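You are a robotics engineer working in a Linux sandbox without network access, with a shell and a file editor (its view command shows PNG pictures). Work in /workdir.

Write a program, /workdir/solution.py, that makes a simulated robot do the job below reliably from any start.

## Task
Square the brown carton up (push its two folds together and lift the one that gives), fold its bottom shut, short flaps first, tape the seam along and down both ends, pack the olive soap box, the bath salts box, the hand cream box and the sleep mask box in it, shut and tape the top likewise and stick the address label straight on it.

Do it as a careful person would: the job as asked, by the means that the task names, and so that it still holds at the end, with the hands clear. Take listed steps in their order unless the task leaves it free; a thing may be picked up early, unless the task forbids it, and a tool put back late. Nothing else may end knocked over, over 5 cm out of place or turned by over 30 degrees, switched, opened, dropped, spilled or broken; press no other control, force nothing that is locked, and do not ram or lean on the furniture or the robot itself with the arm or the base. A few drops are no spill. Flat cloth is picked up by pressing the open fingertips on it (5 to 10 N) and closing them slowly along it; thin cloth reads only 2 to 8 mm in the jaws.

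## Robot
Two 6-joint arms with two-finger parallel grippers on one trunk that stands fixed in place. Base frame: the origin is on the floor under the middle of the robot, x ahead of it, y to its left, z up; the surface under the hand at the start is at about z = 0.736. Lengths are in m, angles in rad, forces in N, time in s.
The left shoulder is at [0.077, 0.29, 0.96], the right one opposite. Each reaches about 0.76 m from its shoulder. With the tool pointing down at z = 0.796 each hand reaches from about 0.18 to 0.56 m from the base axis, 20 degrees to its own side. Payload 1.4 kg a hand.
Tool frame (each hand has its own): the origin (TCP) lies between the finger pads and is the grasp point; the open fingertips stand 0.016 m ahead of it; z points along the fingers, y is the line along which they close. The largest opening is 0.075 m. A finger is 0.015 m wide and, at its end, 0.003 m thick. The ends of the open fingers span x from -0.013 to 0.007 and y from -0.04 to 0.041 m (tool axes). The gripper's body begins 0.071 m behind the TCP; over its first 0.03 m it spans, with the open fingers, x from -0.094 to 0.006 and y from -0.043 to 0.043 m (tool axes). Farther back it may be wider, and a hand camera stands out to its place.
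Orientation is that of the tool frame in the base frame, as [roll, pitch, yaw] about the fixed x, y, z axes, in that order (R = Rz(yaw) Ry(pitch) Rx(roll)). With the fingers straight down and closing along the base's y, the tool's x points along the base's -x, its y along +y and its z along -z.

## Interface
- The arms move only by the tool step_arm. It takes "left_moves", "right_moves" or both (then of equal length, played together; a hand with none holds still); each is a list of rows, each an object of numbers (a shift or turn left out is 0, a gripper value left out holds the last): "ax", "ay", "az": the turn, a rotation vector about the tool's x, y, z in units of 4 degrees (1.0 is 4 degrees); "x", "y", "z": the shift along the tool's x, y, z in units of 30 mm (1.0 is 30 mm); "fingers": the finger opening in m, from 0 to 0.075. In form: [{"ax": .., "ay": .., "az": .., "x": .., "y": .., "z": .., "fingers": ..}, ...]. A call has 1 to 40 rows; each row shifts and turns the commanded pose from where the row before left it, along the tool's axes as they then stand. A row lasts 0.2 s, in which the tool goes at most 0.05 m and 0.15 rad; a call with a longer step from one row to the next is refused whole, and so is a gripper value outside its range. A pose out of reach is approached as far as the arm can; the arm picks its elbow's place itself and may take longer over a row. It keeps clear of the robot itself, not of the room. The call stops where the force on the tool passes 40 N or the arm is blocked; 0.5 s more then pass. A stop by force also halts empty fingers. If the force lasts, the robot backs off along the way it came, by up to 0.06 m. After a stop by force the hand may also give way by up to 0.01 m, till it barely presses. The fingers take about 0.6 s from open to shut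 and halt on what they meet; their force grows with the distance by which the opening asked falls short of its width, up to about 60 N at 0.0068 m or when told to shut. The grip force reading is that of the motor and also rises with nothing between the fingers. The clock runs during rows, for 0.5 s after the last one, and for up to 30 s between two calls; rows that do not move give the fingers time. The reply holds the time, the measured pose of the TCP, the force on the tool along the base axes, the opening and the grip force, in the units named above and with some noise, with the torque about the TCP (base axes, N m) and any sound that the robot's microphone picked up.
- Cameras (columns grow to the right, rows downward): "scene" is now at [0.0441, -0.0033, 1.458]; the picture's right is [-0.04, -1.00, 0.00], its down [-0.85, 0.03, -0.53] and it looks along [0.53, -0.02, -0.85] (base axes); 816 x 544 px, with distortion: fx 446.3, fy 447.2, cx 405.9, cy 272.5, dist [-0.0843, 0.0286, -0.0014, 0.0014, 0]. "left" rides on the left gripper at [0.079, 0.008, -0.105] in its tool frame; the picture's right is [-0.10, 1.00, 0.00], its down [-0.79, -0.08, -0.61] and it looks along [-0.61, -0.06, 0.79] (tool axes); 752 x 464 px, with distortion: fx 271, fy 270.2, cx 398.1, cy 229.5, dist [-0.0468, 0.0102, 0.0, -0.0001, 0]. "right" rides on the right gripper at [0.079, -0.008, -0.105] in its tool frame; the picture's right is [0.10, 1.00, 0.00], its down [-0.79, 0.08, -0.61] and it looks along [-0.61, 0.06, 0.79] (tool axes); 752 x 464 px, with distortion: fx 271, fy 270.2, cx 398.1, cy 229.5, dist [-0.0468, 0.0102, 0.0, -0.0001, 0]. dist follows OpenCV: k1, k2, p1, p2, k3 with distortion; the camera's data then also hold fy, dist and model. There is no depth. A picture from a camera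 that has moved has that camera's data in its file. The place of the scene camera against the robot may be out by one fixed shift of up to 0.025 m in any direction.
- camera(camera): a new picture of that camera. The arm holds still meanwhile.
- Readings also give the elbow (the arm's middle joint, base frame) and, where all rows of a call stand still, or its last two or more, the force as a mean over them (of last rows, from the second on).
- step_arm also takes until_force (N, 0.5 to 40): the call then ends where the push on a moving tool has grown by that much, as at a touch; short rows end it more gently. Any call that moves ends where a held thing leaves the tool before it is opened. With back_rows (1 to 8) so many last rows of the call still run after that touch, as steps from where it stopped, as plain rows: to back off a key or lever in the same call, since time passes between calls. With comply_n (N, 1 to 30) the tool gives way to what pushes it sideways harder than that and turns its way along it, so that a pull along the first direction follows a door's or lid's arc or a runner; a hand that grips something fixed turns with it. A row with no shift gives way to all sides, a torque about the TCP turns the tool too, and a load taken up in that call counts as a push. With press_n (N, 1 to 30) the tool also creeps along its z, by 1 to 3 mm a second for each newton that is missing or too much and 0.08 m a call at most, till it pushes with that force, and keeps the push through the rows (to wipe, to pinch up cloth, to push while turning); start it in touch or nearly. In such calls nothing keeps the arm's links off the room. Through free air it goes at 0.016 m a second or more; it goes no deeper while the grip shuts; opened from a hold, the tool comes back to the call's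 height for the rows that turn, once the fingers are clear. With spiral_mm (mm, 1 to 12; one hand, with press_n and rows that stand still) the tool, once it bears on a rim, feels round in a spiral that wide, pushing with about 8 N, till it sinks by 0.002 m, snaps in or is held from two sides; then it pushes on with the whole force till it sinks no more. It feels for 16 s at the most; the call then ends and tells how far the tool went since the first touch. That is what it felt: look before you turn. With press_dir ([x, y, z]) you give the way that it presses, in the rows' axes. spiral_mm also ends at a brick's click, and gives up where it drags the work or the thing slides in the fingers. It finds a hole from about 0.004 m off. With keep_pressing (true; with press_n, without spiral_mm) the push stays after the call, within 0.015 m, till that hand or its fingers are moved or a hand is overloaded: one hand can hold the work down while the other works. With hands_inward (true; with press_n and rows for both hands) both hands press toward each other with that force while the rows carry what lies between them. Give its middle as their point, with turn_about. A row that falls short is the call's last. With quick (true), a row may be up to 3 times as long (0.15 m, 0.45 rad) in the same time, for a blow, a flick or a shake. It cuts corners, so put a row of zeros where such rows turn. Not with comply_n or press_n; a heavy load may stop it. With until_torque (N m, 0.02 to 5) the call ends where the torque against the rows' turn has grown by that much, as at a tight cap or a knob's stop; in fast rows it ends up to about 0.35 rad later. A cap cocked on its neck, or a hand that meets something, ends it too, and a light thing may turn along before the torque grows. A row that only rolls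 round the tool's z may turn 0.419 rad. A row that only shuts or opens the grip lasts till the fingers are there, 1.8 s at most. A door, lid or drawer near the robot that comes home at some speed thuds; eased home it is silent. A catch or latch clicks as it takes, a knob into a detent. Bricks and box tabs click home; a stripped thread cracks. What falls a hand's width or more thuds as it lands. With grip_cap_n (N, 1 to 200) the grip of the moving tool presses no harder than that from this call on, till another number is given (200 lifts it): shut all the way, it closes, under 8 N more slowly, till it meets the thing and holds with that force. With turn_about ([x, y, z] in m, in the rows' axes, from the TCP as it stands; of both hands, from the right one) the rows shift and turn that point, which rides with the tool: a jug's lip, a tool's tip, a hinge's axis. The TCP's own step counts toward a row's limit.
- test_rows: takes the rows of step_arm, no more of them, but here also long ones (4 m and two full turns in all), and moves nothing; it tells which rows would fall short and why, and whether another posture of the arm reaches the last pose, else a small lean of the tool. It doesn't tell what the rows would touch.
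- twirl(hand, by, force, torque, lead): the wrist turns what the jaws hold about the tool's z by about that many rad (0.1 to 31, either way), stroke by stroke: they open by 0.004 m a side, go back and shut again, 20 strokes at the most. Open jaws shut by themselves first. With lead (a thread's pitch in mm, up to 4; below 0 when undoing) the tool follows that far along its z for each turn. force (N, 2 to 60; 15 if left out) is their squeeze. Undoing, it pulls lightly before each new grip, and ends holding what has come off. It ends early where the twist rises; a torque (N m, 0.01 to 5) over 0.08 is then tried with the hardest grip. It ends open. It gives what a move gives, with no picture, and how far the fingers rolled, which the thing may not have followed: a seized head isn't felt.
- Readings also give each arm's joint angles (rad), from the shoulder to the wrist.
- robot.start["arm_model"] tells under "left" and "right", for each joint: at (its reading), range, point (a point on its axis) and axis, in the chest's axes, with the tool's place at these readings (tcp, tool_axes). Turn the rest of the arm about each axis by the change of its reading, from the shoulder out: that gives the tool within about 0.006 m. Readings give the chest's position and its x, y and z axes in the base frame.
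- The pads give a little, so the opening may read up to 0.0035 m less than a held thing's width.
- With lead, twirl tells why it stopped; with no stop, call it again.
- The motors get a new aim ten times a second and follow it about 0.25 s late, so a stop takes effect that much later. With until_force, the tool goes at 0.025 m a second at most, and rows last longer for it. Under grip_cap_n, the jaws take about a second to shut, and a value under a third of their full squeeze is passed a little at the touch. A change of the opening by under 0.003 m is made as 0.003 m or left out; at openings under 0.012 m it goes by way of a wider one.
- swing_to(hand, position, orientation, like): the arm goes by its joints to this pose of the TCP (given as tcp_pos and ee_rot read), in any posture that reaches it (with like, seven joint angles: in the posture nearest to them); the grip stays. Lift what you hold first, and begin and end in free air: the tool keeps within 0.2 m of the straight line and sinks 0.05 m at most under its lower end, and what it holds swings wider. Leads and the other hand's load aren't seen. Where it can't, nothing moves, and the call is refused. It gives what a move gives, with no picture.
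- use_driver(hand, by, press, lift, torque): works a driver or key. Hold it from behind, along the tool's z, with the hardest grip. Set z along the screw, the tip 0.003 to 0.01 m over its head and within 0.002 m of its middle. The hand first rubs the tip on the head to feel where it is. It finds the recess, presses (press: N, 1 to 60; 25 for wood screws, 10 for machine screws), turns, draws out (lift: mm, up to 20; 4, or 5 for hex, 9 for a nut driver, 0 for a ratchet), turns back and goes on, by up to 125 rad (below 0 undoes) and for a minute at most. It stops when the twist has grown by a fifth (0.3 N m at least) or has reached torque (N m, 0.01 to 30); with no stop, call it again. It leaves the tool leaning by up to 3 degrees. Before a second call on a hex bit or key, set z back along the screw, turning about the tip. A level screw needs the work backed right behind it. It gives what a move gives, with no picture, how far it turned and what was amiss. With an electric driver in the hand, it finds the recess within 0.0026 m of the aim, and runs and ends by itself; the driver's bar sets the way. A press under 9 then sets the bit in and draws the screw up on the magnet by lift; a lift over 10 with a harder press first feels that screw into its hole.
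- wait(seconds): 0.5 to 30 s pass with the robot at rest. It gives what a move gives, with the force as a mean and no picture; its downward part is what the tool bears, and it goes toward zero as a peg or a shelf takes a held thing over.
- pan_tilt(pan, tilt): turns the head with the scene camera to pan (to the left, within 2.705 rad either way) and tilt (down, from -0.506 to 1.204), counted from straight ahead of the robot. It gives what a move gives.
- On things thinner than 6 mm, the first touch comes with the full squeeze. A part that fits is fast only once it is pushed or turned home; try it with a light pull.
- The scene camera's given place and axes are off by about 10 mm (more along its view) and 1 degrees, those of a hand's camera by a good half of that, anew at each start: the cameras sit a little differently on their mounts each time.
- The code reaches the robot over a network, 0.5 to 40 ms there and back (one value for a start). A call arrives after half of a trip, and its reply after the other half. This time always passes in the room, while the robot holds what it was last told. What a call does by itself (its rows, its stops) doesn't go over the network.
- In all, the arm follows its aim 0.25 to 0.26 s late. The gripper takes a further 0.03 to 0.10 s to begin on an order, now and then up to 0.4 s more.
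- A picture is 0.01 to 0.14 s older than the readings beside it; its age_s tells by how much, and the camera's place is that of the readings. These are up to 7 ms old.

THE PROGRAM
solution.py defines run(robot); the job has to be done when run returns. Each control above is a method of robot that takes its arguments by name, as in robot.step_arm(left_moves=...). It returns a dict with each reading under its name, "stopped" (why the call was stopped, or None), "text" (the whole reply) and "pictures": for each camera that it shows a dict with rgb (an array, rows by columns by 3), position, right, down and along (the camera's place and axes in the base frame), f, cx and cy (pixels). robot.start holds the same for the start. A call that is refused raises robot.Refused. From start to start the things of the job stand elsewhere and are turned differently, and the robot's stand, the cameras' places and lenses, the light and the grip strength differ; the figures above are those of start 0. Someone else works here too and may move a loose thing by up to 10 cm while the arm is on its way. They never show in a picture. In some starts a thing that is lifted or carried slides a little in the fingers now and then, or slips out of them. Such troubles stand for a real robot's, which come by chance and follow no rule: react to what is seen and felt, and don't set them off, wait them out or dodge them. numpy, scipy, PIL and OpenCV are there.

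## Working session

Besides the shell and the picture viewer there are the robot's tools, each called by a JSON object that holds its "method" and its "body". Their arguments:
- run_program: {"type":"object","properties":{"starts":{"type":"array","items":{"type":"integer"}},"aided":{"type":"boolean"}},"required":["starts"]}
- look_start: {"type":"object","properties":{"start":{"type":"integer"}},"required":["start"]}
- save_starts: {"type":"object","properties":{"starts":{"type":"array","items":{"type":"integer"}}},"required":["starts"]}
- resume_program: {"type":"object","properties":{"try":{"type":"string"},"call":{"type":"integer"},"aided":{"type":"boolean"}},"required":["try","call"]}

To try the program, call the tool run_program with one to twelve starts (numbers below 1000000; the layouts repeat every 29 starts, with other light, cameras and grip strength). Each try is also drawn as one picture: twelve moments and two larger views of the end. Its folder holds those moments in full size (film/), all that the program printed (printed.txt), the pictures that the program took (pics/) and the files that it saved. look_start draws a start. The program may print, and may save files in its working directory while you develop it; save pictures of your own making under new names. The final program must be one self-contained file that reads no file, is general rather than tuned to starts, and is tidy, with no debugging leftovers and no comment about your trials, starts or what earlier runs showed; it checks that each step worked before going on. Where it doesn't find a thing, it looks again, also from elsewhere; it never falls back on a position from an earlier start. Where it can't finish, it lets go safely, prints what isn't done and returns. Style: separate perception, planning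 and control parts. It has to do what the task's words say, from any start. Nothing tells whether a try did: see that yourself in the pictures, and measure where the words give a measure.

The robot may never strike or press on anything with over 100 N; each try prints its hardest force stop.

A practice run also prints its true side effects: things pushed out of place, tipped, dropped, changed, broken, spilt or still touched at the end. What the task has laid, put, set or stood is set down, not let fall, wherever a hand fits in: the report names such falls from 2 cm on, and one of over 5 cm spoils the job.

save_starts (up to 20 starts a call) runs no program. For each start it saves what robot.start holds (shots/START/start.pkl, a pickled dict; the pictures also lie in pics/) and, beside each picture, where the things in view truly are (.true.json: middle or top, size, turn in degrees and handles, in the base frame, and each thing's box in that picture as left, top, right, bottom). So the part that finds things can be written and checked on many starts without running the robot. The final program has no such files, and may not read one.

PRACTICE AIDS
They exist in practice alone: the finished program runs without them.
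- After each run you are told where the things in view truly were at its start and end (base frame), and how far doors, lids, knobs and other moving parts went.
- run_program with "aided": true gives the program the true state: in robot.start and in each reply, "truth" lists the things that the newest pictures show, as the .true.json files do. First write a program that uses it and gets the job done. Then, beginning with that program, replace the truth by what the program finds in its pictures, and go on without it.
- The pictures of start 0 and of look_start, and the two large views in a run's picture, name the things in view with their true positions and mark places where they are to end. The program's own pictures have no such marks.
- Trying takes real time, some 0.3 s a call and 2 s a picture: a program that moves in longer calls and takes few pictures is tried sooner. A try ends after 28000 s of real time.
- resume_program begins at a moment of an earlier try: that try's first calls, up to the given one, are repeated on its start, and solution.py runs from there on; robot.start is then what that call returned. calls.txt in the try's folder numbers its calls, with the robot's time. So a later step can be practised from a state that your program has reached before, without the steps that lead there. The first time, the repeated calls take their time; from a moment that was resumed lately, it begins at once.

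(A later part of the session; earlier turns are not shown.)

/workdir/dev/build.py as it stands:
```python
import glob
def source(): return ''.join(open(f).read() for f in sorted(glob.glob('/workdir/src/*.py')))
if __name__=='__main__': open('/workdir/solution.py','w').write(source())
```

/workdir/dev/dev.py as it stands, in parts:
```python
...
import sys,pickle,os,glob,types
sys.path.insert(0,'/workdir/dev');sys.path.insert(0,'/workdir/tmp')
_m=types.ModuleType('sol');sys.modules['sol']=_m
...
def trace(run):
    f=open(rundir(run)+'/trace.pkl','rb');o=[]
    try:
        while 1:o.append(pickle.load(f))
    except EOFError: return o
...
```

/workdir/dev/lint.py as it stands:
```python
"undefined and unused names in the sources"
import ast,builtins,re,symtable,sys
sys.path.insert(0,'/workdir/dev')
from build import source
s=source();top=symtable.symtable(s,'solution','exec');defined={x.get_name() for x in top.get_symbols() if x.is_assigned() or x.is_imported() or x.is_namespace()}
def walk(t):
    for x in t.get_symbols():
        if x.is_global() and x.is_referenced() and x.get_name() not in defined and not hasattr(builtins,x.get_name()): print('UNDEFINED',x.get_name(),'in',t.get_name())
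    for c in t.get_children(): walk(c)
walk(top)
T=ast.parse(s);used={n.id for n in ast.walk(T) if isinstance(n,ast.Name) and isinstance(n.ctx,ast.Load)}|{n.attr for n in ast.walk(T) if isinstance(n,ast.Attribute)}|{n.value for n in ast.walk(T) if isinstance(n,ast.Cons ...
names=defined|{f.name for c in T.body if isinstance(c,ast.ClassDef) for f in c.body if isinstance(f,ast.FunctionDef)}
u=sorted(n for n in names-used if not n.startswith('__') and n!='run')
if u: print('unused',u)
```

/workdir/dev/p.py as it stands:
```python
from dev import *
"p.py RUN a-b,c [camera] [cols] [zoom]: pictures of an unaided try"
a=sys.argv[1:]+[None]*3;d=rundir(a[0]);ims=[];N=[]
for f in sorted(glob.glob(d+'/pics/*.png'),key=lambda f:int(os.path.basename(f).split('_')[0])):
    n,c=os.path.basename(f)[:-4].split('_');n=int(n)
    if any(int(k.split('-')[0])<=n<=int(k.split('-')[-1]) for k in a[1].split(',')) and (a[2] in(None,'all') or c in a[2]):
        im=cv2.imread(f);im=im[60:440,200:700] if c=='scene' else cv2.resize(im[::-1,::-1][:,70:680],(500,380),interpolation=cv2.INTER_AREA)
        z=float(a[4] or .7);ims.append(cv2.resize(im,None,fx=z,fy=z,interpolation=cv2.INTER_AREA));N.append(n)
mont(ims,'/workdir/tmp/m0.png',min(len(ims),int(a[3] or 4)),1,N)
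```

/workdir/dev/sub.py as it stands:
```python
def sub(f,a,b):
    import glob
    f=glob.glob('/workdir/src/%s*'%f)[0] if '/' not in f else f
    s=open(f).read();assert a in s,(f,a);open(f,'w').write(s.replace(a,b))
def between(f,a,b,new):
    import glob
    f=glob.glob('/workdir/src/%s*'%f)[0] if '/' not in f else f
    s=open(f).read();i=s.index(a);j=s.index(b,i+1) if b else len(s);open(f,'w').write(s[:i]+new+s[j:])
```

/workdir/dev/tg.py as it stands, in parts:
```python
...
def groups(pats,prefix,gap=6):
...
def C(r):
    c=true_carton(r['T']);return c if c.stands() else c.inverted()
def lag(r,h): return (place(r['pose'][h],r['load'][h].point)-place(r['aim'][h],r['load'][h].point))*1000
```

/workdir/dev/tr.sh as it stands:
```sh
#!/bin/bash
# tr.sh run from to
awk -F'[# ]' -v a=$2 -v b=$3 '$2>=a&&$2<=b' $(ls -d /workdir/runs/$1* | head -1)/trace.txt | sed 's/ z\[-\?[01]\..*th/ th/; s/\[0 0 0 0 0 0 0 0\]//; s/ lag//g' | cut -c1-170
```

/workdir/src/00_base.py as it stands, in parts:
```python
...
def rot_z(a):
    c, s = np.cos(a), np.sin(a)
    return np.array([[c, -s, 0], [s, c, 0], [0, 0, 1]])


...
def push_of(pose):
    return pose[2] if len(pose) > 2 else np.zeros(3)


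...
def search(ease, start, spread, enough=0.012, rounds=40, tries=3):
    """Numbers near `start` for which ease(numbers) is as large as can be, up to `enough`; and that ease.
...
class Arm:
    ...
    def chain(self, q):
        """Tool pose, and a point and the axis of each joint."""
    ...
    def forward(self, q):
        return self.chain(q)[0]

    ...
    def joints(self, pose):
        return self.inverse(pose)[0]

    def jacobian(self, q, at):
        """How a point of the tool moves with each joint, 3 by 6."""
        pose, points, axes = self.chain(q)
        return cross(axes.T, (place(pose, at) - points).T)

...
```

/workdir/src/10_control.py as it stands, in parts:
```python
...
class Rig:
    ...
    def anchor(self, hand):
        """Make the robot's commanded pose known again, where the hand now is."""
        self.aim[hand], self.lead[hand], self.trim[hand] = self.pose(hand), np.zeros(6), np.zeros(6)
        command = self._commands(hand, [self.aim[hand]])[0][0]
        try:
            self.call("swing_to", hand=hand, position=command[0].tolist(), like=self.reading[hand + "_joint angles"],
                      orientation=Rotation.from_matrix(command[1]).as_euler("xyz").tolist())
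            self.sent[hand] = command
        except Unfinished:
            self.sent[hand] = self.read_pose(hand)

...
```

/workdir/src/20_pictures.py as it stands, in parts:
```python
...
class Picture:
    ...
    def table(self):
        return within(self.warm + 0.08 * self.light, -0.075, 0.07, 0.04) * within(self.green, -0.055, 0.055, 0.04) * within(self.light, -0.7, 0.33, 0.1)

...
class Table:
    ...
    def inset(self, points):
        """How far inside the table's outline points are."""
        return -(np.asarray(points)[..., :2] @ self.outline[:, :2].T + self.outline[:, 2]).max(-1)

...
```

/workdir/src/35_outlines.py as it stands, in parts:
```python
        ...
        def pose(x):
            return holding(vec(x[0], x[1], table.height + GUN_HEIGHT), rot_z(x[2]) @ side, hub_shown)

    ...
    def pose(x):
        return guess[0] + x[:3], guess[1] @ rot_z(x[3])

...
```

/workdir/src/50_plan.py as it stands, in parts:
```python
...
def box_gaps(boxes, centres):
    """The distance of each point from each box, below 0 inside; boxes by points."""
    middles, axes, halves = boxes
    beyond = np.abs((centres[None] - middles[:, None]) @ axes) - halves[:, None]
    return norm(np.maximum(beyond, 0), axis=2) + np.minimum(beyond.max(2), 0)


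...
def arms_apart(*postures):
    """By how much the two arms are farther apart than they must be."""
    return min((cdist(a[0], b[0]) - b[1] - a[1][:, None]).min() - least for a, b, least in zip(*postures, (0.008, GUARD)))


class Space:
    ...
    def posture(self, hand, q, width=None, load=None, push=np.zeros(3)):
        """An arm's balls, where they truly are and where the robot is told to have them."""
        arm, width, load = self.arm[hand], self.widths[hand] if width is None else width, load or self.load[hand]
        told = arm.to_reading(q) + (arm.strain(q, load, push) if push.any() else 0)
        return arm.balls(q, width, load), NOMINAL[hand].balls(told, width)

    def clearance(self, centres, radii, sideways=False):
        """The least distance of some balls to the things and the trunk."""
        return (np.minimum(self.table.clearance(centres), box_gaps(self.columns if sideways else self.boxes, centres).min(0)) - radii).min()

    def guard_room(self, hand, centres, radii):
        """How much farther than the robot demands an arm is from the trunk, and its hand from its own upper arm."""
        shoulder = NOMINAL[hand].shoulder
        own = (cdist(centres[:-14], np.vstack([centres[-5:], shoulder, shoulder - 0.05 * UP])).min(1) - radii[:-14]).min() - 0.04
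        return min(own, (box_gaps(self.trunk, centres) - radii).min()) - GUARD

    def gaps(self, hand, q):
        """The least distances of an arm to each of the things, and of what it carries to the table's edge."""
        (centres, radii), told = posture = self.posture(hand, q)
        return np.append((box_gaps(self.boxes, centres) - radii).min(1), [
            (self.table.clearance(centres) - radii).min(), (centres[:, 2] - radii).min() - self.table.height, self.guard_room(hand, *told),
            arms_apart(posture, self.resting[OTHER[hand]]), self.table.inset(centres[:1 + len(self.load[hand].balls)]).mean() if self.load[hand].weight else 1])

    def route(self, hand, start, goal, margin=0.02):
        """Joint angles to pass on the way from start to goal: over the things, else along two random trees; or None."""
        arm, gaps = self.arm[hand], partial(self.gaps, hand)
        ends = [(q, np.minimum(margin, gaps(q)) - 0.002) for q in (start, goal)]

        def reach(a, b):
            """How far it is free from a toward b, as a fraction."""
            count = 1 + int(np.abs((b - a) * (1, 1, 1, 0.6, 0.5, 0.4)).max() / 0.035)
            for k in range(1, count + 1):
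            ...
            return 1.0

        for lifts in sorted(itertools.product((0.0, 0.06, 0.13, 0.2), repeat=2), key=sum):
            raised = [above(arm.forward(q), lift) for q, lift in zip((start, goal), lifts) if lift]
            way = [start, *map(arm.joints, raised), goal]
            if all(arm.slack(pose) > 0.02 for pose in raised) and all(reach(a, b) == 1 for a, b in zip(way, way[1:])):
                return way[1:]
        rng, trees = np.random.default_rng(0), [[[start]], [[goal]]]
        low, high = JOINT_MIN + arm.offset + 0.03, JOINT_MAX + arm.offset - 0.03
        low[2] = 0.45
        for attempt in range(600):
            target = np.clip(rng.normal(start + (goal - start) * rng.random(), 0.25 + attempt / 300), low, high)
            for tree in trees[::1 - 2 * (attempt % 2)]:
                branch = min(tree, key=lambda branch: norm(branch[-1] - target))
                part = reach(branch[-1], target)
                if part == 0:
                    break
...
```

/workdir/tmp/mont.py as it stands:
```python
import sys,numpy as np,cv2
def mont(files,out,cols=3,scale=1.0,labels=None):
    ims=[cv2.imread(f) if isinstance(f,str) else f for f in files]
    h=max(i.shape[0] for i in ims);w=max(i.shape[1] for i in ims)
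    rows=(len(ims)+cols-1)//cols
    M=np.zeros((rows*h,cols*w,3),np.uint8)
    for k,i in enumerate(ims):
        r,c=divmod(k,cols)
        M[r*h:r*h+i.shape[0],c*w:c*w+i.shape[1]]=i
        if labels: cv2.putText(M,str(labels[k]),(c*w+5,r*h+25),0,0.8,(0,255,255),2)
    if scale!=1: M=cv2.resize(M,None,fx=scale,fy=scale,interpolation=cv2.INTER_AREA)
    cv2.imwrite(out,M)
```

```bash
cd /workdir && cat > tmp/e.py <<'E'
import sys; sys.path.insert(0,'/workdir/dev')
from sub import *
sub('00','''    def jacobian(self''','''    def outreach(self, q):
        """How much farther the wrist is ahead of the first joint's axis than it must be for a pose to settle the posture."""
        return (self.chain(q)[1][4] - self.shoulder) @ rot_z(-self.side * q[0])[:, 0] - 0.05

    def jacobian(self''')
between('50','    def gaps(self','    def route(self','''    def gaps(self, hand, q):
        """The least distances of an arm to each of the things, and of what it carries to the table's edge."""
        (centres, radii), told = posture = self.posture(hand, q)
        load = self.load[hand]
        return np.append((box_gaps(self.boxes, centres) - radii).min(1), [
            (self.table.clearance(centres) - radii).min(), (centres[:, 2] - radii).min() - self.table.height,
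            self.guard_room(hand, *told), arms_apart(posture, self.resting[OTHER[hand]]), self.arm[hand].outreach(q),
            self.table.inset(centres[:1 + len(load.balls)]).mean() if load.weight else 1.0])

''')
sub('50','JOINT_MIN + arm.offset + 0.03, JOINT_MAX + arm.offset - 0.03','JOINT_MIN + arm.offset + 0.03 + SHUNNED, JOINT_MAX + arm.offset - 0.03 - SHUNNED')
sub('10','''        self.aim[hand], self.lead[hand], self.trim[hand] = self.pose(hand), np.zeros(6), np.zeros(6)
''','''        arm, q = self.arm[hand], self.joints(hand)
        q[1] -= 2.5 * min(arm.outreach(q), 0.0)
        self.aim[hand], self.lead[hand], self.trim[hand] = arm.forward(q), np.zeros(6), np.zeros(6)
''')
E
python3 tmp/e.py; python3 dev/lint.py; python3 - <<'E'
import sys;sys.path.insert(0,'/workdir/dev')
from dev import *
for h in HANDS: print([round(NOMINAL[h].outreach(NOMINAL[h].joints(P[h])),3) for P in (WATCH,ASIDE)])
E
for s in 147 208; do grep -n -A6 -B6 "Trouble" runs/108_start$s/log.txt | cut -c1-190; done
```

```text
[np.float64(0.187), np.float64(0.215)]
[np.float64(0.255), np.float64(0.238)]
31-== step 5 at call 400 t 789 cpu 187
32-> #400 move_box (0.43 -0.01 -19) 
33-> #421 pack (0.04 0.05 180) 
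34-== step 6 at call 449 t 877 cpu 199
35-> #449 move_box (0.43 -0.01 -19) 
36-  #460 stopped in row 3 (left hand): the held thing left the tool; the commanded pose is now the measured one
37:Trouble with packing the hand cream box: an arm was stopped: stopped in row 3 (left hand): the held thing left the tool; the commanded pose is now the measured one.
38-> #481 move_box (0.43 -0.01 -19) 
39-> #504 pack (-0.05 -0.02 0) 
40-== step 7 at call 531 t 992 cpu 216
41-> #531 draw_box (0.58 0.33 -54) -3 pick_box:652 l.things
42-> #550 move_box (0.43 -0.04 -20) -3 pick_box:652 l.things, 4 pick_box:655 l.things
43-> #572 pack (0.04 -0.02 180) 
44-== step 8 at call 600 t 1122 cpu 255
45-> #600 shift_open (0.46 -0.12 -86) 
46-> #615 tuck (0.46 -0.13 -86) 
47-> #636 fold (0.52 -0.17 -53) 
48-> #674 tape (0.51 -0.18 -57) 
49:Trouble with shutting and taping the top: the left hand has slipped or is caught.
50-> #716 crease (0.50 -0.18 -52) 
51-> #737 tape (0.50 -0.18 -52) 
52-#750 gun_grip d[2 0 1] r[0 -2 0] ERR d[3 2 -6] r[0 -3 0]
53-  #761 heard: rip
54-  #762 heard: snap, rip
55-  #763 heard: rip
28-== step 5 at call 362 t 693 cpu 114
29-> #362 move_box (0.41 0.01 -13) 0 pick_box:652 l.things
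30-> #386 pack (0.04 0.05 180) 
31-== step 6 at call 413 t 798 cpu 141
32-> #413 move_box (0.42 0.03 -33) 
33-#417 box d[50 10 1] r[0 0 1] FAILED
34:Trouble with packing the hand cream box: the hand cream box is not where it was.
35-> #448 move_box (0.42 0.03 -33) 
36-> #472 pack (-0.05 -0.02 0) 
37-== step 7 at call 500 t 947 cpu 168
38-> #500 move_box (0.42 0.03 -16) 
39-> #525 pack (0.05 -0.02 180) 
40-== step 8 at call 551 t 1041 cpu 185
41-> #551 tuck (0.45 -0.17 -100) -1 fold_flaps:328 l.J5, 3 fold_flaps:329 l.J5
42-> #573 shift_open (0.45 -0.12 -84) 
43-> #587 fold (0.47 -0.17 -56) 
44-> #627 tape (0.46 -0.18 -59) 
45-  #654 heard: rip
46-  #665 heard: snap
47:Trouble with shutting and taping the top: the tape does not hold all the way.
48-> #699 move_gun (0.43 -0.58 35) 
49-> #716 tape (0.46 -0.18 -59) 
50-  #742 heard: rip
51-  #743 heard: snap, rip
52-  #744 heard: rip
53-  #748 heard: rip
```

```bash
cd /workdir && bash dev/tr.sh 108_start147 684 702 | cut -c1-190; echo; bash dev/tr.sh 108_start208 638 684 | cut -c1-190
```

```text
#684 lift_gun:470 r[1 0 1] P[0 0 1] w21.8 C[506 -174 793] y-56 th89 [0 90 0 0 0 86 36 0]
#685 run_tape:497 r[0 2 0] P[0 0 0] w21.8 C[506 -174 793] y-56 th89 [0 90 0 0 40 86 36 87]
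#686 run_tape:497 r[2 -2 -1] P[0 0 0] w21.8 C[506 -174 793] y-56 th89 [0 90 0 0 40 86 36 87]
#687 run_tape:497 r[-3 2 -4] P[0 0 1] w21.8 C[506 -174 793] y-56 th89 [0 90 0 0 40 86 36 87]
#690 gun_grip d[1 0 0] r[0 -1 0] ERR d[2 0 -3] r[0 -2 0]
#691 run_tape:502 l[-1 1 -1] P[0 0 0] w74.8 C[506 -174 793] y-56 th89 [0 90 0 0 40 86 36 87]
#692 run_tape:502 l[1 -2 1] P[0 0 0] w74.8 C[506 -174 793] y-56 th89 [0 90 0 0 40 86 36 87]
#693 run_tape:502 l[0 1 -6] P[-1 1 1] w74.8 C[506 -174 793] y-56 th89 [0 90 0 0 40 86 36 87]
#695 carton d[0 -2 1] r[0 0 1] th91 up[36 85 38 84] lo[89 90 89 89] ERR d[2 0 -2] r[0 0 1] th-0 up[0 -1 -2 -3] lo[0 1 0 0] ag0.81
#696 run_tape:505 l[8 7 0] P[-2 0 -4] w74.6 C[498 -177 793] y-53 th89 [0 0 0 0 40 88 66 88]
#697 run_tape:507 l[4 7 22] P[4 -6 -19] w36.8 C[495 -178 793] y-52 th89 [0 0 0 0 63 88 36 88]
#698 perform:158 l[3 0 4] P[-1 0 0] w34.8 r[0 0 0] P[0 0 0] w21.8 C[498 -180 793] y-52 th89 [0 0 0 0 60 88 36 88]
#699 perform:158 l[3 -1 4] P[-1 1 0] w60.0 C[498 -180 793] y-52 th89 [0 0 0 0 49 87 36 88]
#700 back_off:823 l[-1 2 -1] P[0 0 0] w60.0 C[498 -179 793] y-51 th89 [0 0 0 0 40 86 36 87]
#701 back_off:823 r[2 -2 -2] P[0 0 0] w21.8 C[498 -179 793] y-51 th89 [0 0 0 0 40 86 36 87]
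#702 put_back:829 r[-1 1 0] P[0 0 0] w21.8 C[498 -179 793] y-51 th89 [0 0 0 0 40 86 36 87]

#638 run_tape:497 r[-1 0 -1] P[0 1 -1] w21.7 C[456 -184 788] y-59 th90 [0 90 0 0 42 86 39 86]
#641 gun_grip d[-1 0 0] r[0 1 0] ERR d[0 2 -2] r[0 -5 0]
#642 run_tape:502 l[1 1 1] P[0 0 0] w75.0 C[456 -184 788] y-59 th90 [0 90 0 0 42 86 39 86]
#643 run_tape:502 l[1 2 -1] P[0 0 0] w75.0 C[456 -184 788] y-59 th90 [0 90 0 0 42 86 39 86]
#644 run_tape:502 l[-1 -1 -1] P[0 0 0] w75.0 C[456 -184 788] y-59 th90 [0 90 0 0 42 86 39 86]
#646 carton d[0 1 2] r[0 0 1] th90 up[38 85 41 84] lo[89 90 90 90] ERR d[2 1 -3] r[0 0 1] th-0 up[-1 -1 -1 -2] lo[0 0 0 0] ag0.74
#647 run_tape:505 l[-2 -1 -2] P[0 -1 -5] w75.0 C[456 -184 788] y-59 th90 [0 0 0 0 58 88 56 88]
#648 run_tape:507 l[-5 -1 8] P[3 -3 -16] w34.5 C[456 -184 788] y-59 th90 [0 0 0 0 90 90 90 90]
#650 carton d[1 -1 2] r[1 1 0] th90 up[90 90 91 90] lo[89 90 90 90] ERR d[2 -1 -2] r[0 1 0] th-0 up[0 0 1 0] lo[0 0 0 0] ag0.92
#651 run_tape:511 r[-2 2 -3] P[0 0 0] w21.7 C[456 -184 788] y-59 th90 [0 0 0 0 90 90 90 90]
#652 run_tape:511 r[-1 0 1] P[1 0 0] w21.7 C[456 -184 788] y-59 th90 [0 0 0 0 90 90 90 90]
#653 run_tape:511 r[2 -1 0] P[0 0 0] w21.7 C[456 -184 788] y-59 th90 [0 0 0 0 90 90 90 90]
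#654 run_tape:512 l[-5 -1 8] P[4 -6 -16] w34.5 r[-2 2 3] P[-2 5 -1] w21.7 C[456 -184 788] y-59 th90 [0 0 0 0 90 90 90 90]
#655 run_tape:513 r[-1 2 -3] P[-2 4 -1] w21.7 C[456 -184 788] y-59 th90 [0 0 0 0 90 90 90 90]
#656 run_tape:515 r[0 1 -2] P[-2 3 0] w21.7 C[456 -184 788] y-59 th90 [0 0 0 0 90 90 90 90]
#657 run_tape:516 l[-5 0 8] P[2 -3 -16] w34.5 r[3 0 1] P[0 0 0] w21.7 C[456 -184 788] y-59 th90 [0 0 0 0 90 90 90 90]
#658 run_tape:518 r[1 -1 2] P[0 0 -1] w21.7 C[456 -184 788] y-59 th90 [0 0 0 0 90 90 90 90]
#659 run_tape:518 r[2 0 0] P[0 0 -1] w21.7 C[456 -184 788] y-59 th90 [0 0 0 0 90 90 90 90]
#660 run_tape:519 r[3 -1 4] P[0 0 -9] w21.7 C[456 -184 788] y-59 th90 [0 0 0 0 90 90 90 90]
#661 run_tape:520 r[6 -10 5] P[1 2 -9] w21.7 C[456 -184 788] y-59 th90 [0 0 0 0 90 90 90 90]
#662 run_tape:522 l[2 1 -1] P[0 0 0] w35.0 C[456 -184 788] y-59 th90 [0 0 0 0 90 90 90 90]
#663 run_tape:525 l[1 3 -4] P[0 0 0] w0.0 C[456 -184 788] y-59 th90 [0 0 0 0 90 90 90 90]
#664 run_tape:525 l[0 1 0] P[0 -1 0] w0.0 C[456 -184 788] y-59 th90 [0 0 0 0 90 90 90 90]
#665 run_tape:527 r[2 1 5] P[0 1 -8] w21.7 C[456 -184 788] y-59 th90 [0 0 0 0 90 90 89 90]
#666 run_tape:527 r[-1 1 5] P[1 1 -9] w21.7 C[456 -184 788] y-59 th90 [0 0 0 0 90 90 90 90]
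#667 run_tape:527 r[1 2 5] P[-2 0 -6] w21.7 C[456 -184 788] y-59 th90 [0 0 0 0 90 90 88 90]
#668 run_tape:528 l[-1 -2 3] P[0 -1 -12] w0.0 C[456 -184 788] y-59 th90 [0 0 0 0 90 90 89 90]
#669 run_tape:529 r[0 -1 4] P[-2 0 -5] w21.7 C[456 -184 788] y-59 th90 [0 0 0 0 90 90 90 90]
#670 run_tape:530 r[-1 0 5] P[0 0 0] w21.7 C[456 -184 788] y-59 th90 [0 0 0 0 90 90 54 90]
#671 run_tape:531 r[-5 -3 -5] P[0 0 0] w21.7 C[456 -184 788] y-59 th90 [0 0 0 0 90 90 53 90]
#672 run_tape:532 r[-1 -2 -1] P[-1 0 1] w21.7 C[456 -184 788] y-59 th90 [0 0 0 0 90 90 53 90]
#673 run_tape:534 l[-1 0 2] P[-1 1 -12] w0.0 r[-2 0 2] P[4 -3 0] w21.7 C[456 -184 788] y-59 th90 [0 0 0 0 90 90 53 90]
#674 run_tape:534 l[-1 0 2] P[-1 1 -12] w0.0 r[0 2 1] P[3 -4 0] w21.7 C[456 -184 788] y-59 th90 [0 0 0 0 90 90 53 90]
#675 run_tape:534 l[-1 0 2] P[-1 1 -12] w0.0 r[0 2 0] P[3 -4 -1] w21.7 C[456 -184 788] y-59 th90 [0 0 0 0 90 90 53 90]
#676 run_tape:534 l[-1 0 2] P[-1 1 -12] w0.0 r[-1 2 0] P[3 -4 -1] w21.7 C[456 -184 788] y-59 th90 [0 0 0 0 90 90 53 90]
#677 run_tape:534 l[-1 0 2] P[-1 1 -12] w0.0 r[3 6 8] P[3 -4 -2] w21.7 C[456 -184 788] y-59 th90 [0 0 0 0 90 90 53 90]
#678 run_tape:535 l[-1 -1 3] P[0 -1 -10] w0.0 r[-4 -4 -6] P[0 0 1] w21.7 C[456 -184 788] y-59 th90 [0 0 0 0 90 90 51 90]
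#679 run_tape:536 l[1 -2 -2] P[0 0 0] w0.0 C[456 -184 788] y-59 th90 [0 0 0 0 53 87 51 87]
#680 run_tape:537 l[3 1 -3] P[0 0 0] w0.0 C[456 -184 788] y-59 th90 [0 0 0 0 53 87 51 87]
#681 tape:478 r[-3 0 -1] P[1 0 -1] w21.7 C[456 -184 788] y-59 th90 [0 0 0 0 0 87 51 0]
#682 tape:478 r[1 -2 0] P[0 0 -1] w21.7 C[456 -184 788] y-59 th90 [0 0 0 0 0 87 51 0]
#683 tape:478 r[-2 4 -5] P[0 0 1] w21.7 C[456 -184 788] y-59 th90 [0 0 0 0 0 87 51 0]
#684 lay_gun:390 r[7 1 8] P[-1 0 -4] w21.7 C[456 -184 788] y-59 th90 [0 0 0 0 0 87 51 0]
```

```bash
cd /workdir && cat dev/tg.py | cut -c1-250; cat > tmp/tp4.py <<'E'
import sys,re,glob
L=[]
for f in sorted(sum((glob.glob('/workdir/runs/%s/trace.txt'%p) for p in sys.argv[1:]),[])):
    T=open(f).read().split('\n')
    for i,l in enumerate(T):
        if ' carton d' in l and 'run_tape' in T[i-1] and re.search(r'w7\d',T[i-1]) and i+2<len(T):
            up=[int(x) for x in re.search(r'up\[(.*?)\]',l).group(1).split()]
            if up[0]>75: continue
            m=re.search(r'l\[(.*?)\]',T[i+2]);z=int(m.group(1).split()[2]) if m else -1
            L.append(((up[0]+up[2])/2,'%d/%d%s'%(up[0],up[2],'' if 0<=z<16 else ' FAIL%d(%s)'%(z,f.split('/')[3].replace('_start','_')))))
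L.sort();print(len(L),' '.join(l[1] for l in L))
E
python3 tmp/tp4.py '09[6-9]_*' '10*'; grep -c "> #.* crease" runs/10*/log.txt | grep -v ":0" | tr '\n' ' '
```

```text
"groups of trace records"
from aid import *
import re
def groups(pats,prefix,gap=6):
    for d in sorted(sum((glob.glob('/workdir/runs/'+a) for a in pats),[])):
        if not os.path.exists(d+'/trace.pkl'): continue
        G=[]
        for r in trace(d.split('/')[-1]):
            if r['where'].startswith(prefix):
                if not G or r['n']-G[-1][-1]['n']>gap: G.append([])
                G[-1].append(r)
        for g in G: yield d.split('/')[-1].replace('_start','_'),g
def C(r):
    c=true_carton(r['T']);return c if c.stands() else c.inverted()
def lag(r,h): return (place(r['pose'][h],r['load'][h].point)-place(r['aim'][h],r['load'][h].point))*1000
112 32/34 FAIL-1(099_97) 30/37 FAIL-1(099_97) 34/33 FAIL-1(098_100) 34/34 FAIL-1(101_108) 34/37 FAIL-1(099_97) 39/34 FAIL-1(105_148) 36/38 FAIL-1(101_101) 36/38 FAIL-1(108_147) 37/38 FAIL-1(108_133) 39/36 FAIL-1(105_119) 37/39 FAIL-1(101_103) 37/40 FAIL-1(096_81) 37/40 FAIL-1(101_111) 36/42 FAIL-1(105_119) 37/41 FAIL-1(096_70) 37/41 FAIL-1(098_89) 37/41 FAIL-1(101_104) 37/41 FAIL-1(108_126) 37/41 FAIL-1(108_147) 38/40 FAIL-1(096_70) 38/40 FAIL-1(096_86) 38/40 FAIL-1(101_103) 38/40 FAIL-1(101_105) 38/40 FAIL-1(101_110) 38/40 FAIL-1(108_173) 37/42 FAIL-1(105_121) 38/41 FAIL-1(096_69) 38/41 FAIL-1(096_73) 38/41 FAIL-1(096_82) 38/41 FAIL-1(096_88) 38/41 FAIL-1(098_91) 38/41 FAIL-1(098_93) 38/41 FAIL-1(098_94) 38/41 FAIL-1(101_107) 38/41 FAIL-1(101_108) 38/41 FAIL-1(101_109) 38/41 FAIL-1(101_110) 38/41 FAIL-1(101_112) 38/41 FAIL-1(105_115) 38/41 FAIL-1(108_126) 38/41 FAIL-1(108_173) 38/41 FAIL-1(108_208) 39/40 FAIL-1(096_73) 39/40 FAIL-1(098_100) 39/40 FAIL-1(098_92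) 39/40 FAIL-1(098_94) 39/40 FAIL-1(108_129) 37/43 FAIL-1(101_104) 38/42 FAIL-1(098_90) 38/42 FAIL-1(098_90) 38/42 FAIL-1(098_91) 38/42 FAIL-1(101_106) 38/42 FAIL-1(101_109) 38/42 FAIL-1(105_114) 38/42 FAIL-1(105_114) 38/42 FAIL-1(105_118) 38/42 FAIL-1(105_124) 38/42 FAIL-1(105_150) 38/42 FAIL-1(108_133) 39/41 FAIL-1(096_69) 39/41 FAIL-1(096_81) 39/41 FAIL-1(096_85) 39/41 FAIL-1(096_86) 39/41 FAIL-1(097_87) 39/41 FAIL-1(098_92) 39/41 FAIL-1(098_95) 39/41 FAIL-1(098_96) 39/41 FAIL-1(098_97) 39/41 FAIL-1(098_98) 39/41 FAIL-1(101_105) 39/41 FAIL-1(101_106) 39/41 FAIL-1(101_107) 39/41 FAIL-1(105_121) 39/41 FAIL-1(105_148) 39/41 FAIL-1(108_129) 39/41 FAIL-1(108_143) 39/41 FAIL-1(108_208) 38/43 FAIL-1(098_89) 38/43 FAIL-1(098_99) 38/43 FAIL-1(108_177) 38/43 FAIL-1(108_177) 39/42 FAIL-1(096_80) 39/42 FAIL-1(096_84) 39/42 FAIL-1(096_84) 39/42 FAIL-1(096_85) 39/42 FAIL-1(098_96) 39/42 FAIL-1(101_102) 39/42 FAIL-1(105_144) 39/42 FAIL-1(108_137) 38/44 FAIL-1(101_111) 38/44 FAIL-1(105_124) 39/43 FAIL-1(096_80) 39/43 FAIL-1(096_88) 39/43 FAIL-1(098_93) 39/43 FAIL-1(098_98) 39/43 FAIL-1(101_101) 39/43 FAIL-1(101_102) 39/43 FAIL-1(105_115) 39/43 FAIL-1(105_144) 39/43 FAIL-1(105_150) 39/43 FAIL-1(108_137) 40/42 FAIL-1(101_112) 39/44 FAIL-1(096_82) 39/44 FAIL-1(096_83) 39/44 FAIL-1(108_143) 43/45 FAIL-1(105_179) 43/47 FAIL-1(100_97) 44/46 FAIL-1(108_147) 46/44 FAIL-1(105_118) 45/46 FAIL-1(105_179) 49/54 FAIL-1(108_208) 51/54 FAIL-1(105_118)
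runs/105_start118/log.txt:1 runs/105_start179/log.txt:2 runs/108_start147/log.txt:1 
```

```bash
cd /workdir && cat tmp/p.py | cut -c1-250; rm -f tmp/m0.png; python3 tmp/p.py 108_start208 686 698 all 3 1 2>&1 | tail -2
```

```text
"p.py RUN_startS a b camera cols zoom [crop]: montage of the pictures of an unaided try"
import sys,glob,os,cv2
sys.path.insert(0,'/workdir/tmp');from mont import mont
d,a,b,cam,cols,z=sys.argv[1:7];x0,y0,x1,y1=map(int,(sys.argv[7] if len(sys.argv)>7 else '0,0,999,999').split(','))
F=[(int(os.path.basename(f).split('_')[0]),f) for c in cam.split(',') for f in glob.glob('/workdir/runs/%s/pics/*_%s.png'%(d,c))]
F=sorted(x for x in F if int(a)<=x[0]<=int(b))
mont([cv2.resize(cv2.imread(f)[y0:y1,x0:x1],None,fx=float(z),fy=float(z),interpolation=cv2.INTER_AREA if float(z)<1 else cv2.INTER_CUBIC) for n,f in F],'/workdir/tmp/m0.png',int(cols),1,[n for n,f in F])
    h=max(i.shape[0] for i in ims);w=max(i.shape[1] for i in ims)
ValueError: max() iterable argument is empty
```

```bash
cd /workdir && cat dev/tr.sh; grep -m3 "^#64[678]" runs/108_start208/trace.txt | cut -c1-250; ls runs/108_start208/pics | wc -l; ls runs/108_start208/pics | sed -n '150,153p'; cat dev/v.py | cut -c1-250
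```

```text
#!/bin/bash
# tr.sh run from to
awk -F'[# ]' -v a=$2 -v b=$3 '$2>=a&&$2<=b' $(ls -d /workdir/runs/$1* | head -1)/trace.txt | sed 's/ z\[-\?[01]\..*th/ th/; s/\[0 0 0 0 0 0 0 0\]//; s/ lag//g' | cut -c1-170
#646 carton d[0 1 2] r[0 0 1] th90 up[38 85 41 84] lo[89 90 90 90] ERR d[2 1 -3] r[0 0 1] th-0 up[-1 -1 -1 -2] lo[0 0 0 0] ag0.74
#647 run_tape:505 l lag[-2 -1 -2] P[0 -1 -5] w75.0 C[456 -184 788] y-59 z[0. 0. -1.] th90 [0 0 0 0 58 88 56 88]
#648 run_tape:507 l lag[-5 -1 8] P[3 -3 -16] w34.5 C[456 -184 788] y-59 z[0. -0. -1.] th90 [0 0 0 0 90 90 90 90]
478
302_left.png
303_right.json
303_right.png
308_scene.json
from dev import *
import argparse
ap=argparse.ArgumentParser();ap.add_argument('run',nargs='?');ap.add_argument('-s',default=':');ap.add_argument('-c',type=int,default=4);ap.add_argument('-z',type=float,default=1);ap.add_argument('--hz',type=float);ap.add_argument('--crop',default='2
a=ap.parse_args()
run=a.run or sorted(os.listdir('/workdir/runs'))[-1]
fs=sorted(glob.glob(rundir(run)+'/view_*.pkl'))
if a.k: fs=[f for f in fs if any((lambda r:int(r[0])<=int(f[-8:-4])<=int(r[-1]))(k.split('-')) for k in a.k.split(','))]
V=[loadview(f) for f in fs]
if a.n: V=[v for v in V if v.name in a.n.split(',')]
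V=eval('V[%s]'%a.s);ims=[]
for v in V:
    im=bgr(v);cr=a.crop if v.name=='scene' else a.hcrop;z=a.z if v.name=='scene' else (a.hz or a.z*(1 if a.hcrop else .665))
    if cr: x0,y0,x1,y1=map(int,cr.split(','));im=im[y0:y1,x0:x1]
    if v.name!='scene' and not a.noflip: im=im[::-1,::-1]
    ims.append(cv2.resize(im,None,fx=z,fy=z,interpolation=cv2.INTER_CUBIC if z>1 else cv2.INTER_AREA))
mont(ims,'/workdir/tmp/m0.png',min(a.c,len(ims)),1,[v.n for v in V])
```

```bash
cd /workdir && sed -i 's/r.l\\\[(.\*?)\\\].,T\[i+2\])/r"l lag\\[(.*?)\\]",T[i+2])/' tmp/tp4.py && python3 tmp/tp4.py '09[6-9]_*' '10*' | cut -c1-700; rm -f tmp/m0.png; python3 dev/v.py 108_start208 -k 688-692,778-790 -c 3 --crop 330,150,650,400 -z 1.5 2>&1 | tail -1
```

```text
112 32/34 FAIL23(099_97) 30/37 FAIL21(099_97) 34/33 34/34 34/37 FAIL23(099_97) 39/34 36/38 36/38 FAIL22(108_147) 37/38 39/36 37/39 37/40 37/40 36/42 FAIL22(105_119) 37/41 37/41 37/41 37/41 37/41 38/40 38/40 38/40 38/40 38/40 38/40 37/42 38/41 38/41 38/41 38/41 38/41 38/41 38/41 38/41 38/41 38/41 38/41 38/41 38/41 38/41 38/41 38/41 39/40 39/40 39/40 39/40 39/40 37/43 38/42 38/42 38/42 38/42 38/42 38/42 38/42 38/42 38/42 38/42 38/42 39/41 39/41 39/41 39/41 39/41 39/41 39/41 39/41 39/41 39/41 39/41 39/41 39/41 39/41 39/41 39/41 39/41 39/41 38/43 38/43 38/43 38/43 39/42 39/42 39/42 39/42 39/42 39/42 39/42 39/42 38/44 38/44 39/43 39/43 39/43 39/43 39/43 39/43 39/43 39/43 39/43 39/43 40/42 39/44 3
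```

View /workdir/tmp/m0.png

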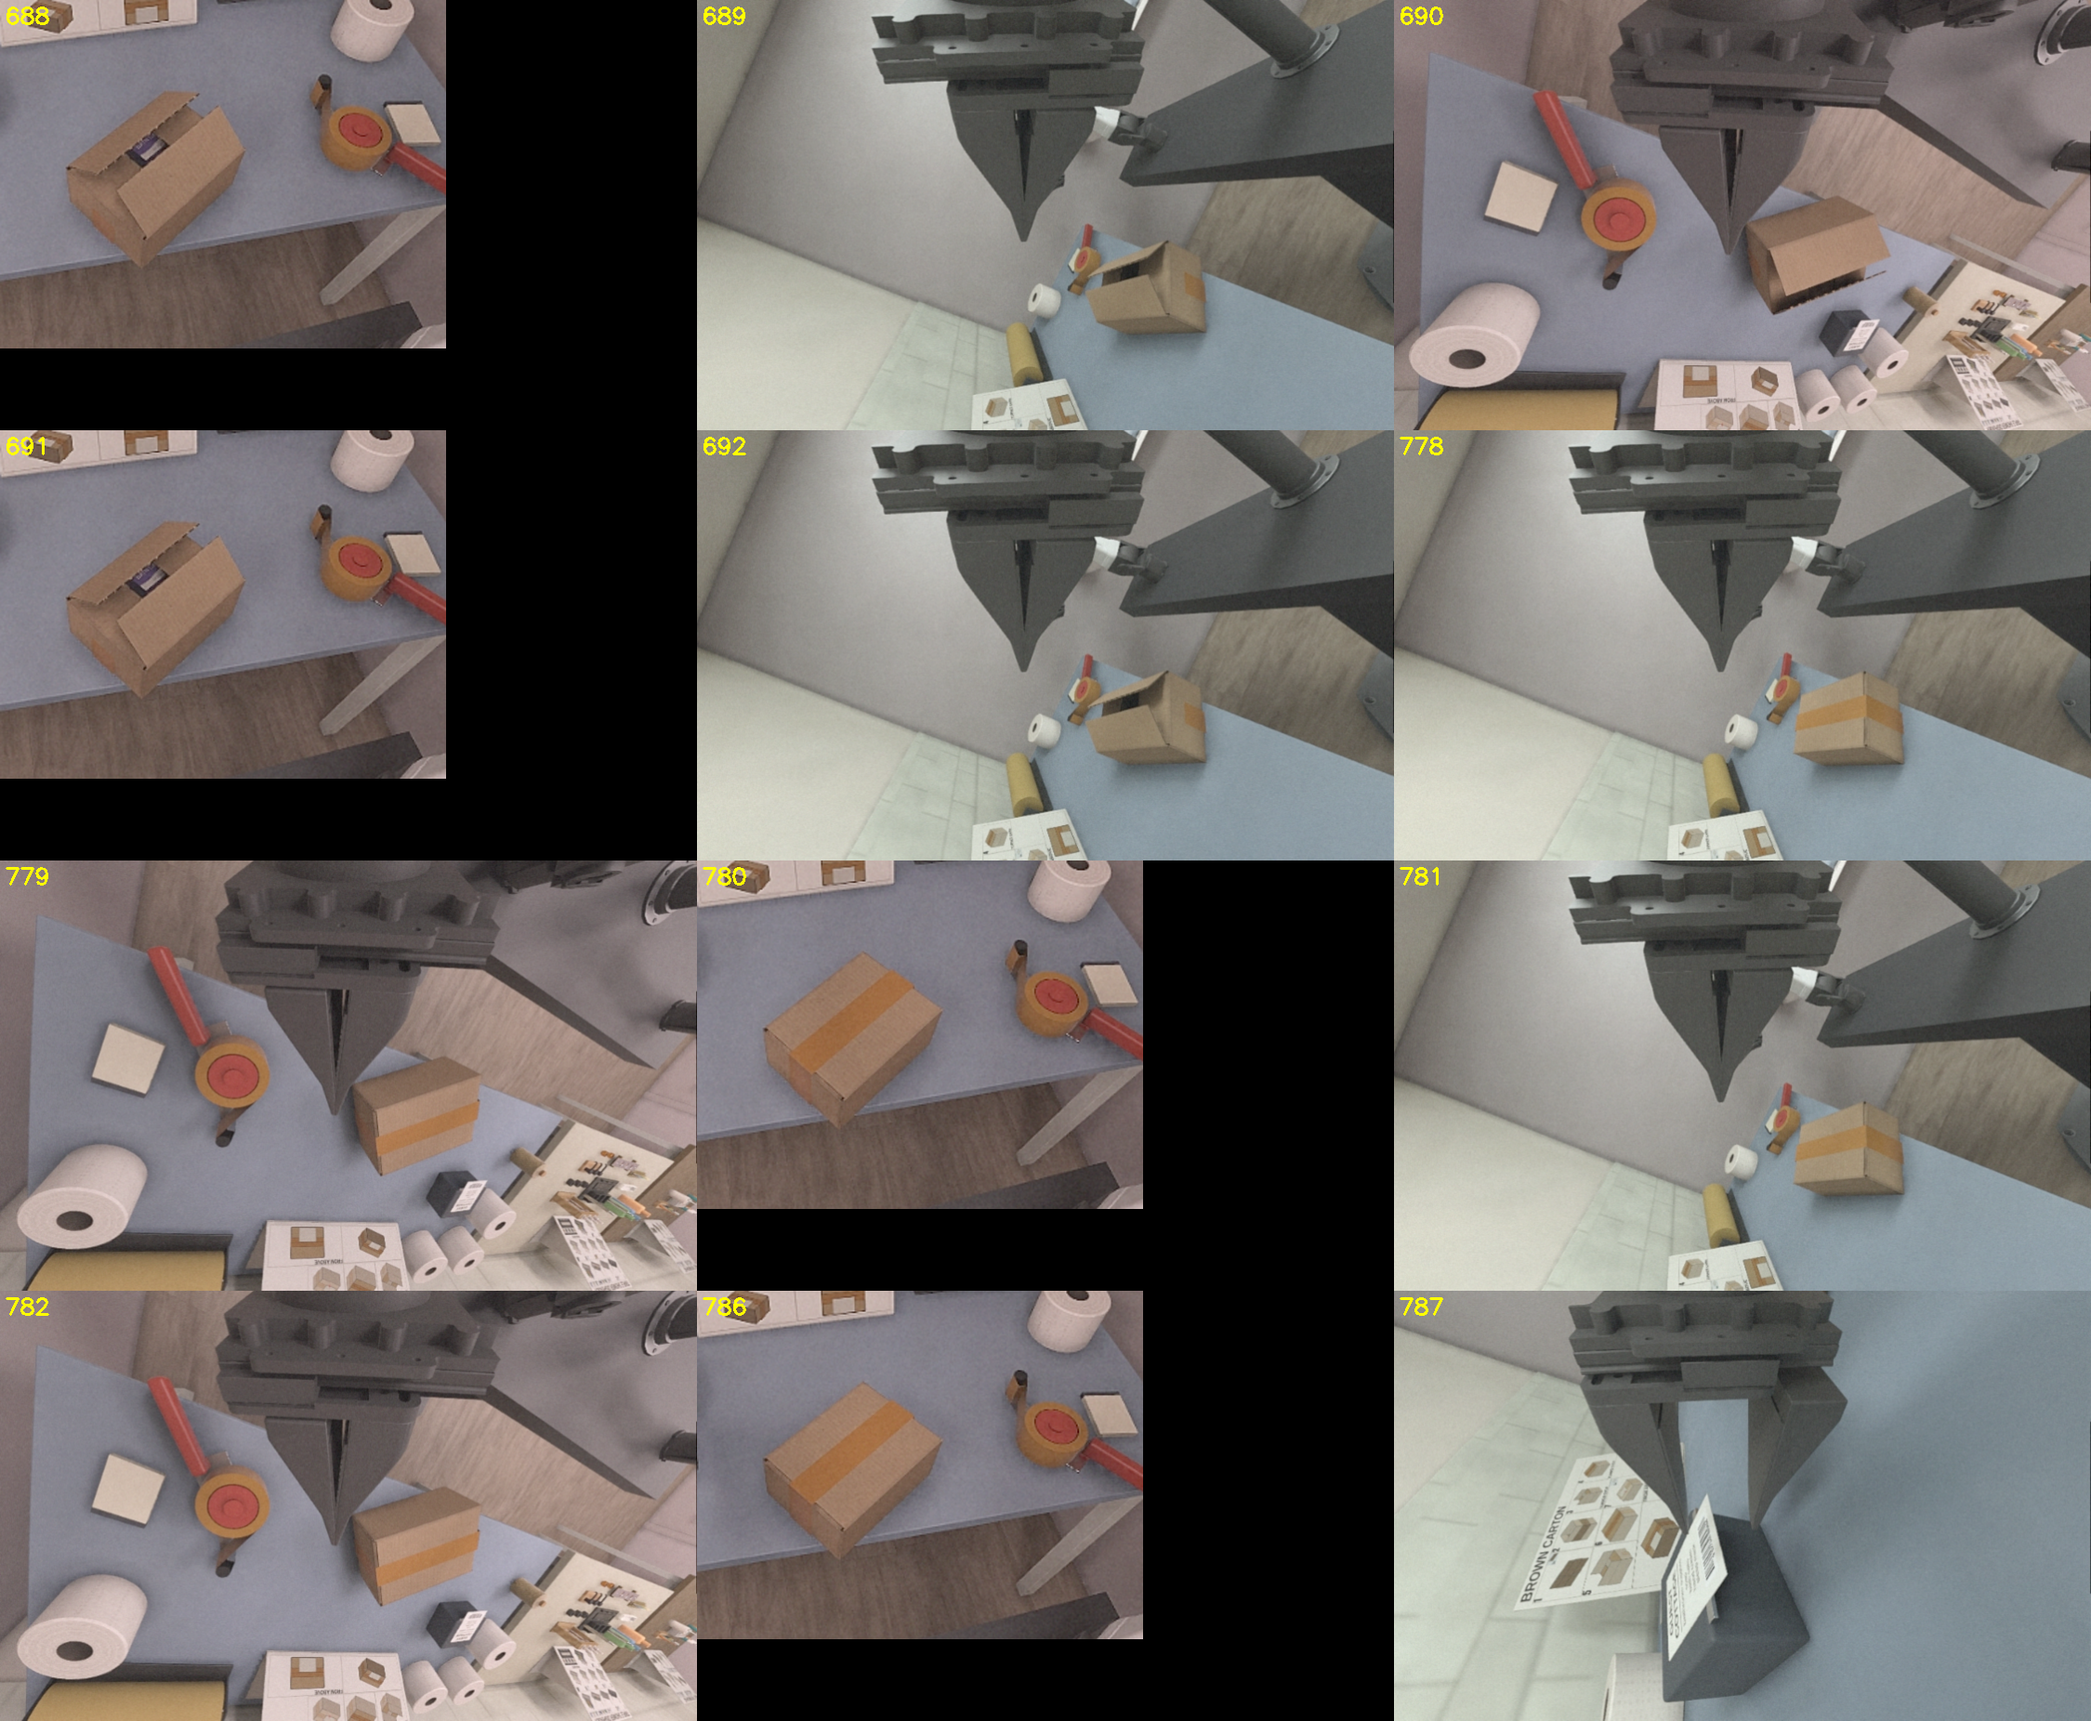

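```bash
cd /workdir && cat > tmp/tp5.py <<'E'
import sys;sys.path.insert(0,'/workdir/dev')
from tg import *
seen={}
for n,g in groups(sys.argv[1:],'run_tape',6):
    K=[i for i,r in enumerate(g) if norm(push_of(r['aim']['right']))>1]
    if not K: continue
    seen[n]=seen.get(n,0)+1
    try: c=C(g[K[0]])
    except Exception: continue
    S=['%d%s'%(i-K[0],''.join(w[0] for w in re.findall(r'rip|snap',re.search(r'heard: ([a-z, ]*)',r['text']).group(1)))) for i,r in enumerate(g) if 'heard' in r['text']]
    print(n,'top' if c.pose[0][2]<.83 else 'bot',[int(lag(g[K[0]+k],'right')[2]) for k in range(3)],' '.join(S))
E
python3 tmp/tp5.py '108_*' '105_start1[124]*' | sort -k2,2 -s | cut -c1-90
```

```text
105_114 bot [0, 0, -1] 1r 6r 7r 12rr 13rr 14r 16r 20r 22r 23s
105_115 bot [0, -3, -1] 1r 2r 4r 7r 12r 13rr 14r 16r 20r 21r 23s
105_118 bot [0, -3, 1] 6r
105_118 bot [0, -4, -1] 1r 6r 7r 12rr 13rr 14r 16r 20r 22r 23s
105_119 bot [4, -3, 0] 1r 6sr 7r 11rr 12rr 13r 15r 19r 21r 22s
105_121 bot [1, -4, -1] 1r 2r 6r 7r 12r 13rr 14r 16r 20r 21r 23s
105_124 bot [2, -3, 0] 1r 2r 6r 7r 11rr 12rr 13r 15r 19r 20r 22s
105_144 bot [0, -4, -1] 1r 6r 7r 10rr 11rr 12r 14r 18r 20r 21s
105_148 bot [1, -5, -1] 1r 6r 7r 12rr 13rr 14r 16r 20r 21r 23s
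108_126 bot [5, -2, 0] 1r 2r 6r 7r 12rr 13rr 14r 16r 17r 20r 21r 23s
108_129 bot [4, -3, -2] 1r 6r 7r 12rr 13rr 14r 16r 20r 22r 23s
108_133 bot [4, -1, 0] 1r 2r 6r 7r 8r 12rr 13rr 14rr 16r 20r 22r 23s
108_137 bot [3, -2, -2] 1r 6r 7r 10r 11rr 12r 14r 18r 20r 21s
108_143 bot [2, -3, -2] 1r 2r 6r 7r 12r 13rr 14r 16r 20r 21r 23s
108_147 bot [1, -2, -1] 1r 6r 7r 12rr 13rr 14r 16r 20r 22r 23s
108_173 bot [-1, -5, 0] 1r 2r 6r 7r 11r 12rr 13r 15r 19r 20r 22s
108_177 bot [2, -4, -1] 1r 2r 6r 7r 12rr 13rr 14r 16r 17r 20r 22r 23s
108_208 bot [6, -3, -2] 1r 6r 7r 11r 12rr 13r 15r 19r 21r 22s
105_114 top [3, 0, -2] 0r 1sr 2r 6r 7r 12r 13rr 14r 16r 20r 22rsr 23s
105_115 top [0, -3, -1] 0r 1sr 2r 6r 7rr 12r 13rr 14r 16r 20r 21r 22sr 23s
105_118 top [0, -2, 0] 0r 1sr 2r 6r 7r 12rr 13rr 14r 16r 20r 22rsr 23s
105_121 top [-1, -2, -1] 0r 1sr 2r 6r 7r 12r 13rr 14r 16r 20r 22rsr 23s
105_124 top [0, 0, 0] 0r 1sr 6r 7r 8r 10r 11rr 12r 14r 15r 18r 20rsr 21s
105_144 top [0, -2, -1] 0r 1sr 3r 6r 7r 10r 11rr 12r 14r 18r 20rsr 21s
105_148 top [1, -1, -2] 0r 1sr 6r 7r 11r 12rr 13r 15r 16r 19r 21rsr 22s
108_126 top [2, -3, -3] 0r 1sr 3r 7r 12r 13rr 14r 16r 20r 22rsr 23rs
108_129 top [6, -3, -1] 0r 1sr 3r 6r 7r 12r 13rr 14r 16r 20r 22rsr 23s
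108_133 top [4, -5, -3] 0r 1sr 3r 6r 7r 12r 13rr 14r 16r 17r 20r 21r 22sr 23rs
108_137 top [1, -1, -1] 0r 1sr 6r 7r 11r 12rr 13r 15r 19r 21rsr 22s
108_143 top [-1, -4, -1] 0r 1sr 2r 6r 7r 12r 13rr 14rr 16r 20r 22rsr 23s
108_147 top [1, -1, -1] 0r 1sr 2r 6r 7r 12r 13rr 14r 16r 19r 20r 21r 22sr 23s
108_173 top [2, -2, -2] 0r 1sr 2r 6r 7r 12r 13rr 14r 16r 20r 22rsr 23s
108_177 top [4, -3, -1] 0r 1sr 2r 6r 7r 12rr 13rr 14r 16r 20r 22rsr 23s
108_208 top [3, -2, -1] 0r 11s
108_208 top [4, -5, -1] 0r 1sr 2r 6r 7r 12rr 13rr 14r 16r 20r 22rsr 23rs
```

```bash
cd /workdir; rm -f tmp/m0.png; python3 - <<'E'
import cv2,glob
im=cv2.imread('/workdir/runs/108_start208/pics/787_left.png')[::-1,::-1]
a=cv2.resize(im[150:420,180:400],None,fx=3,fy=3,interpolation=cv2.INTER_CUBIC);a=cv2.rotate(a,cv2.ROTATE_90_CLOCKWISE)
cv2.imwrite('/workdir/tmp/m0.png',a)
E
```

```text
Traceback (most recent call last):
  File "<stdin>", line 2, in <module>
TypeError: 'NoneType' object is not subscriptable
```

View /workdir/tmp/m0.png

```text
The path /workdir/tmp/m0.png does not exist. Please provide a valid path.
```

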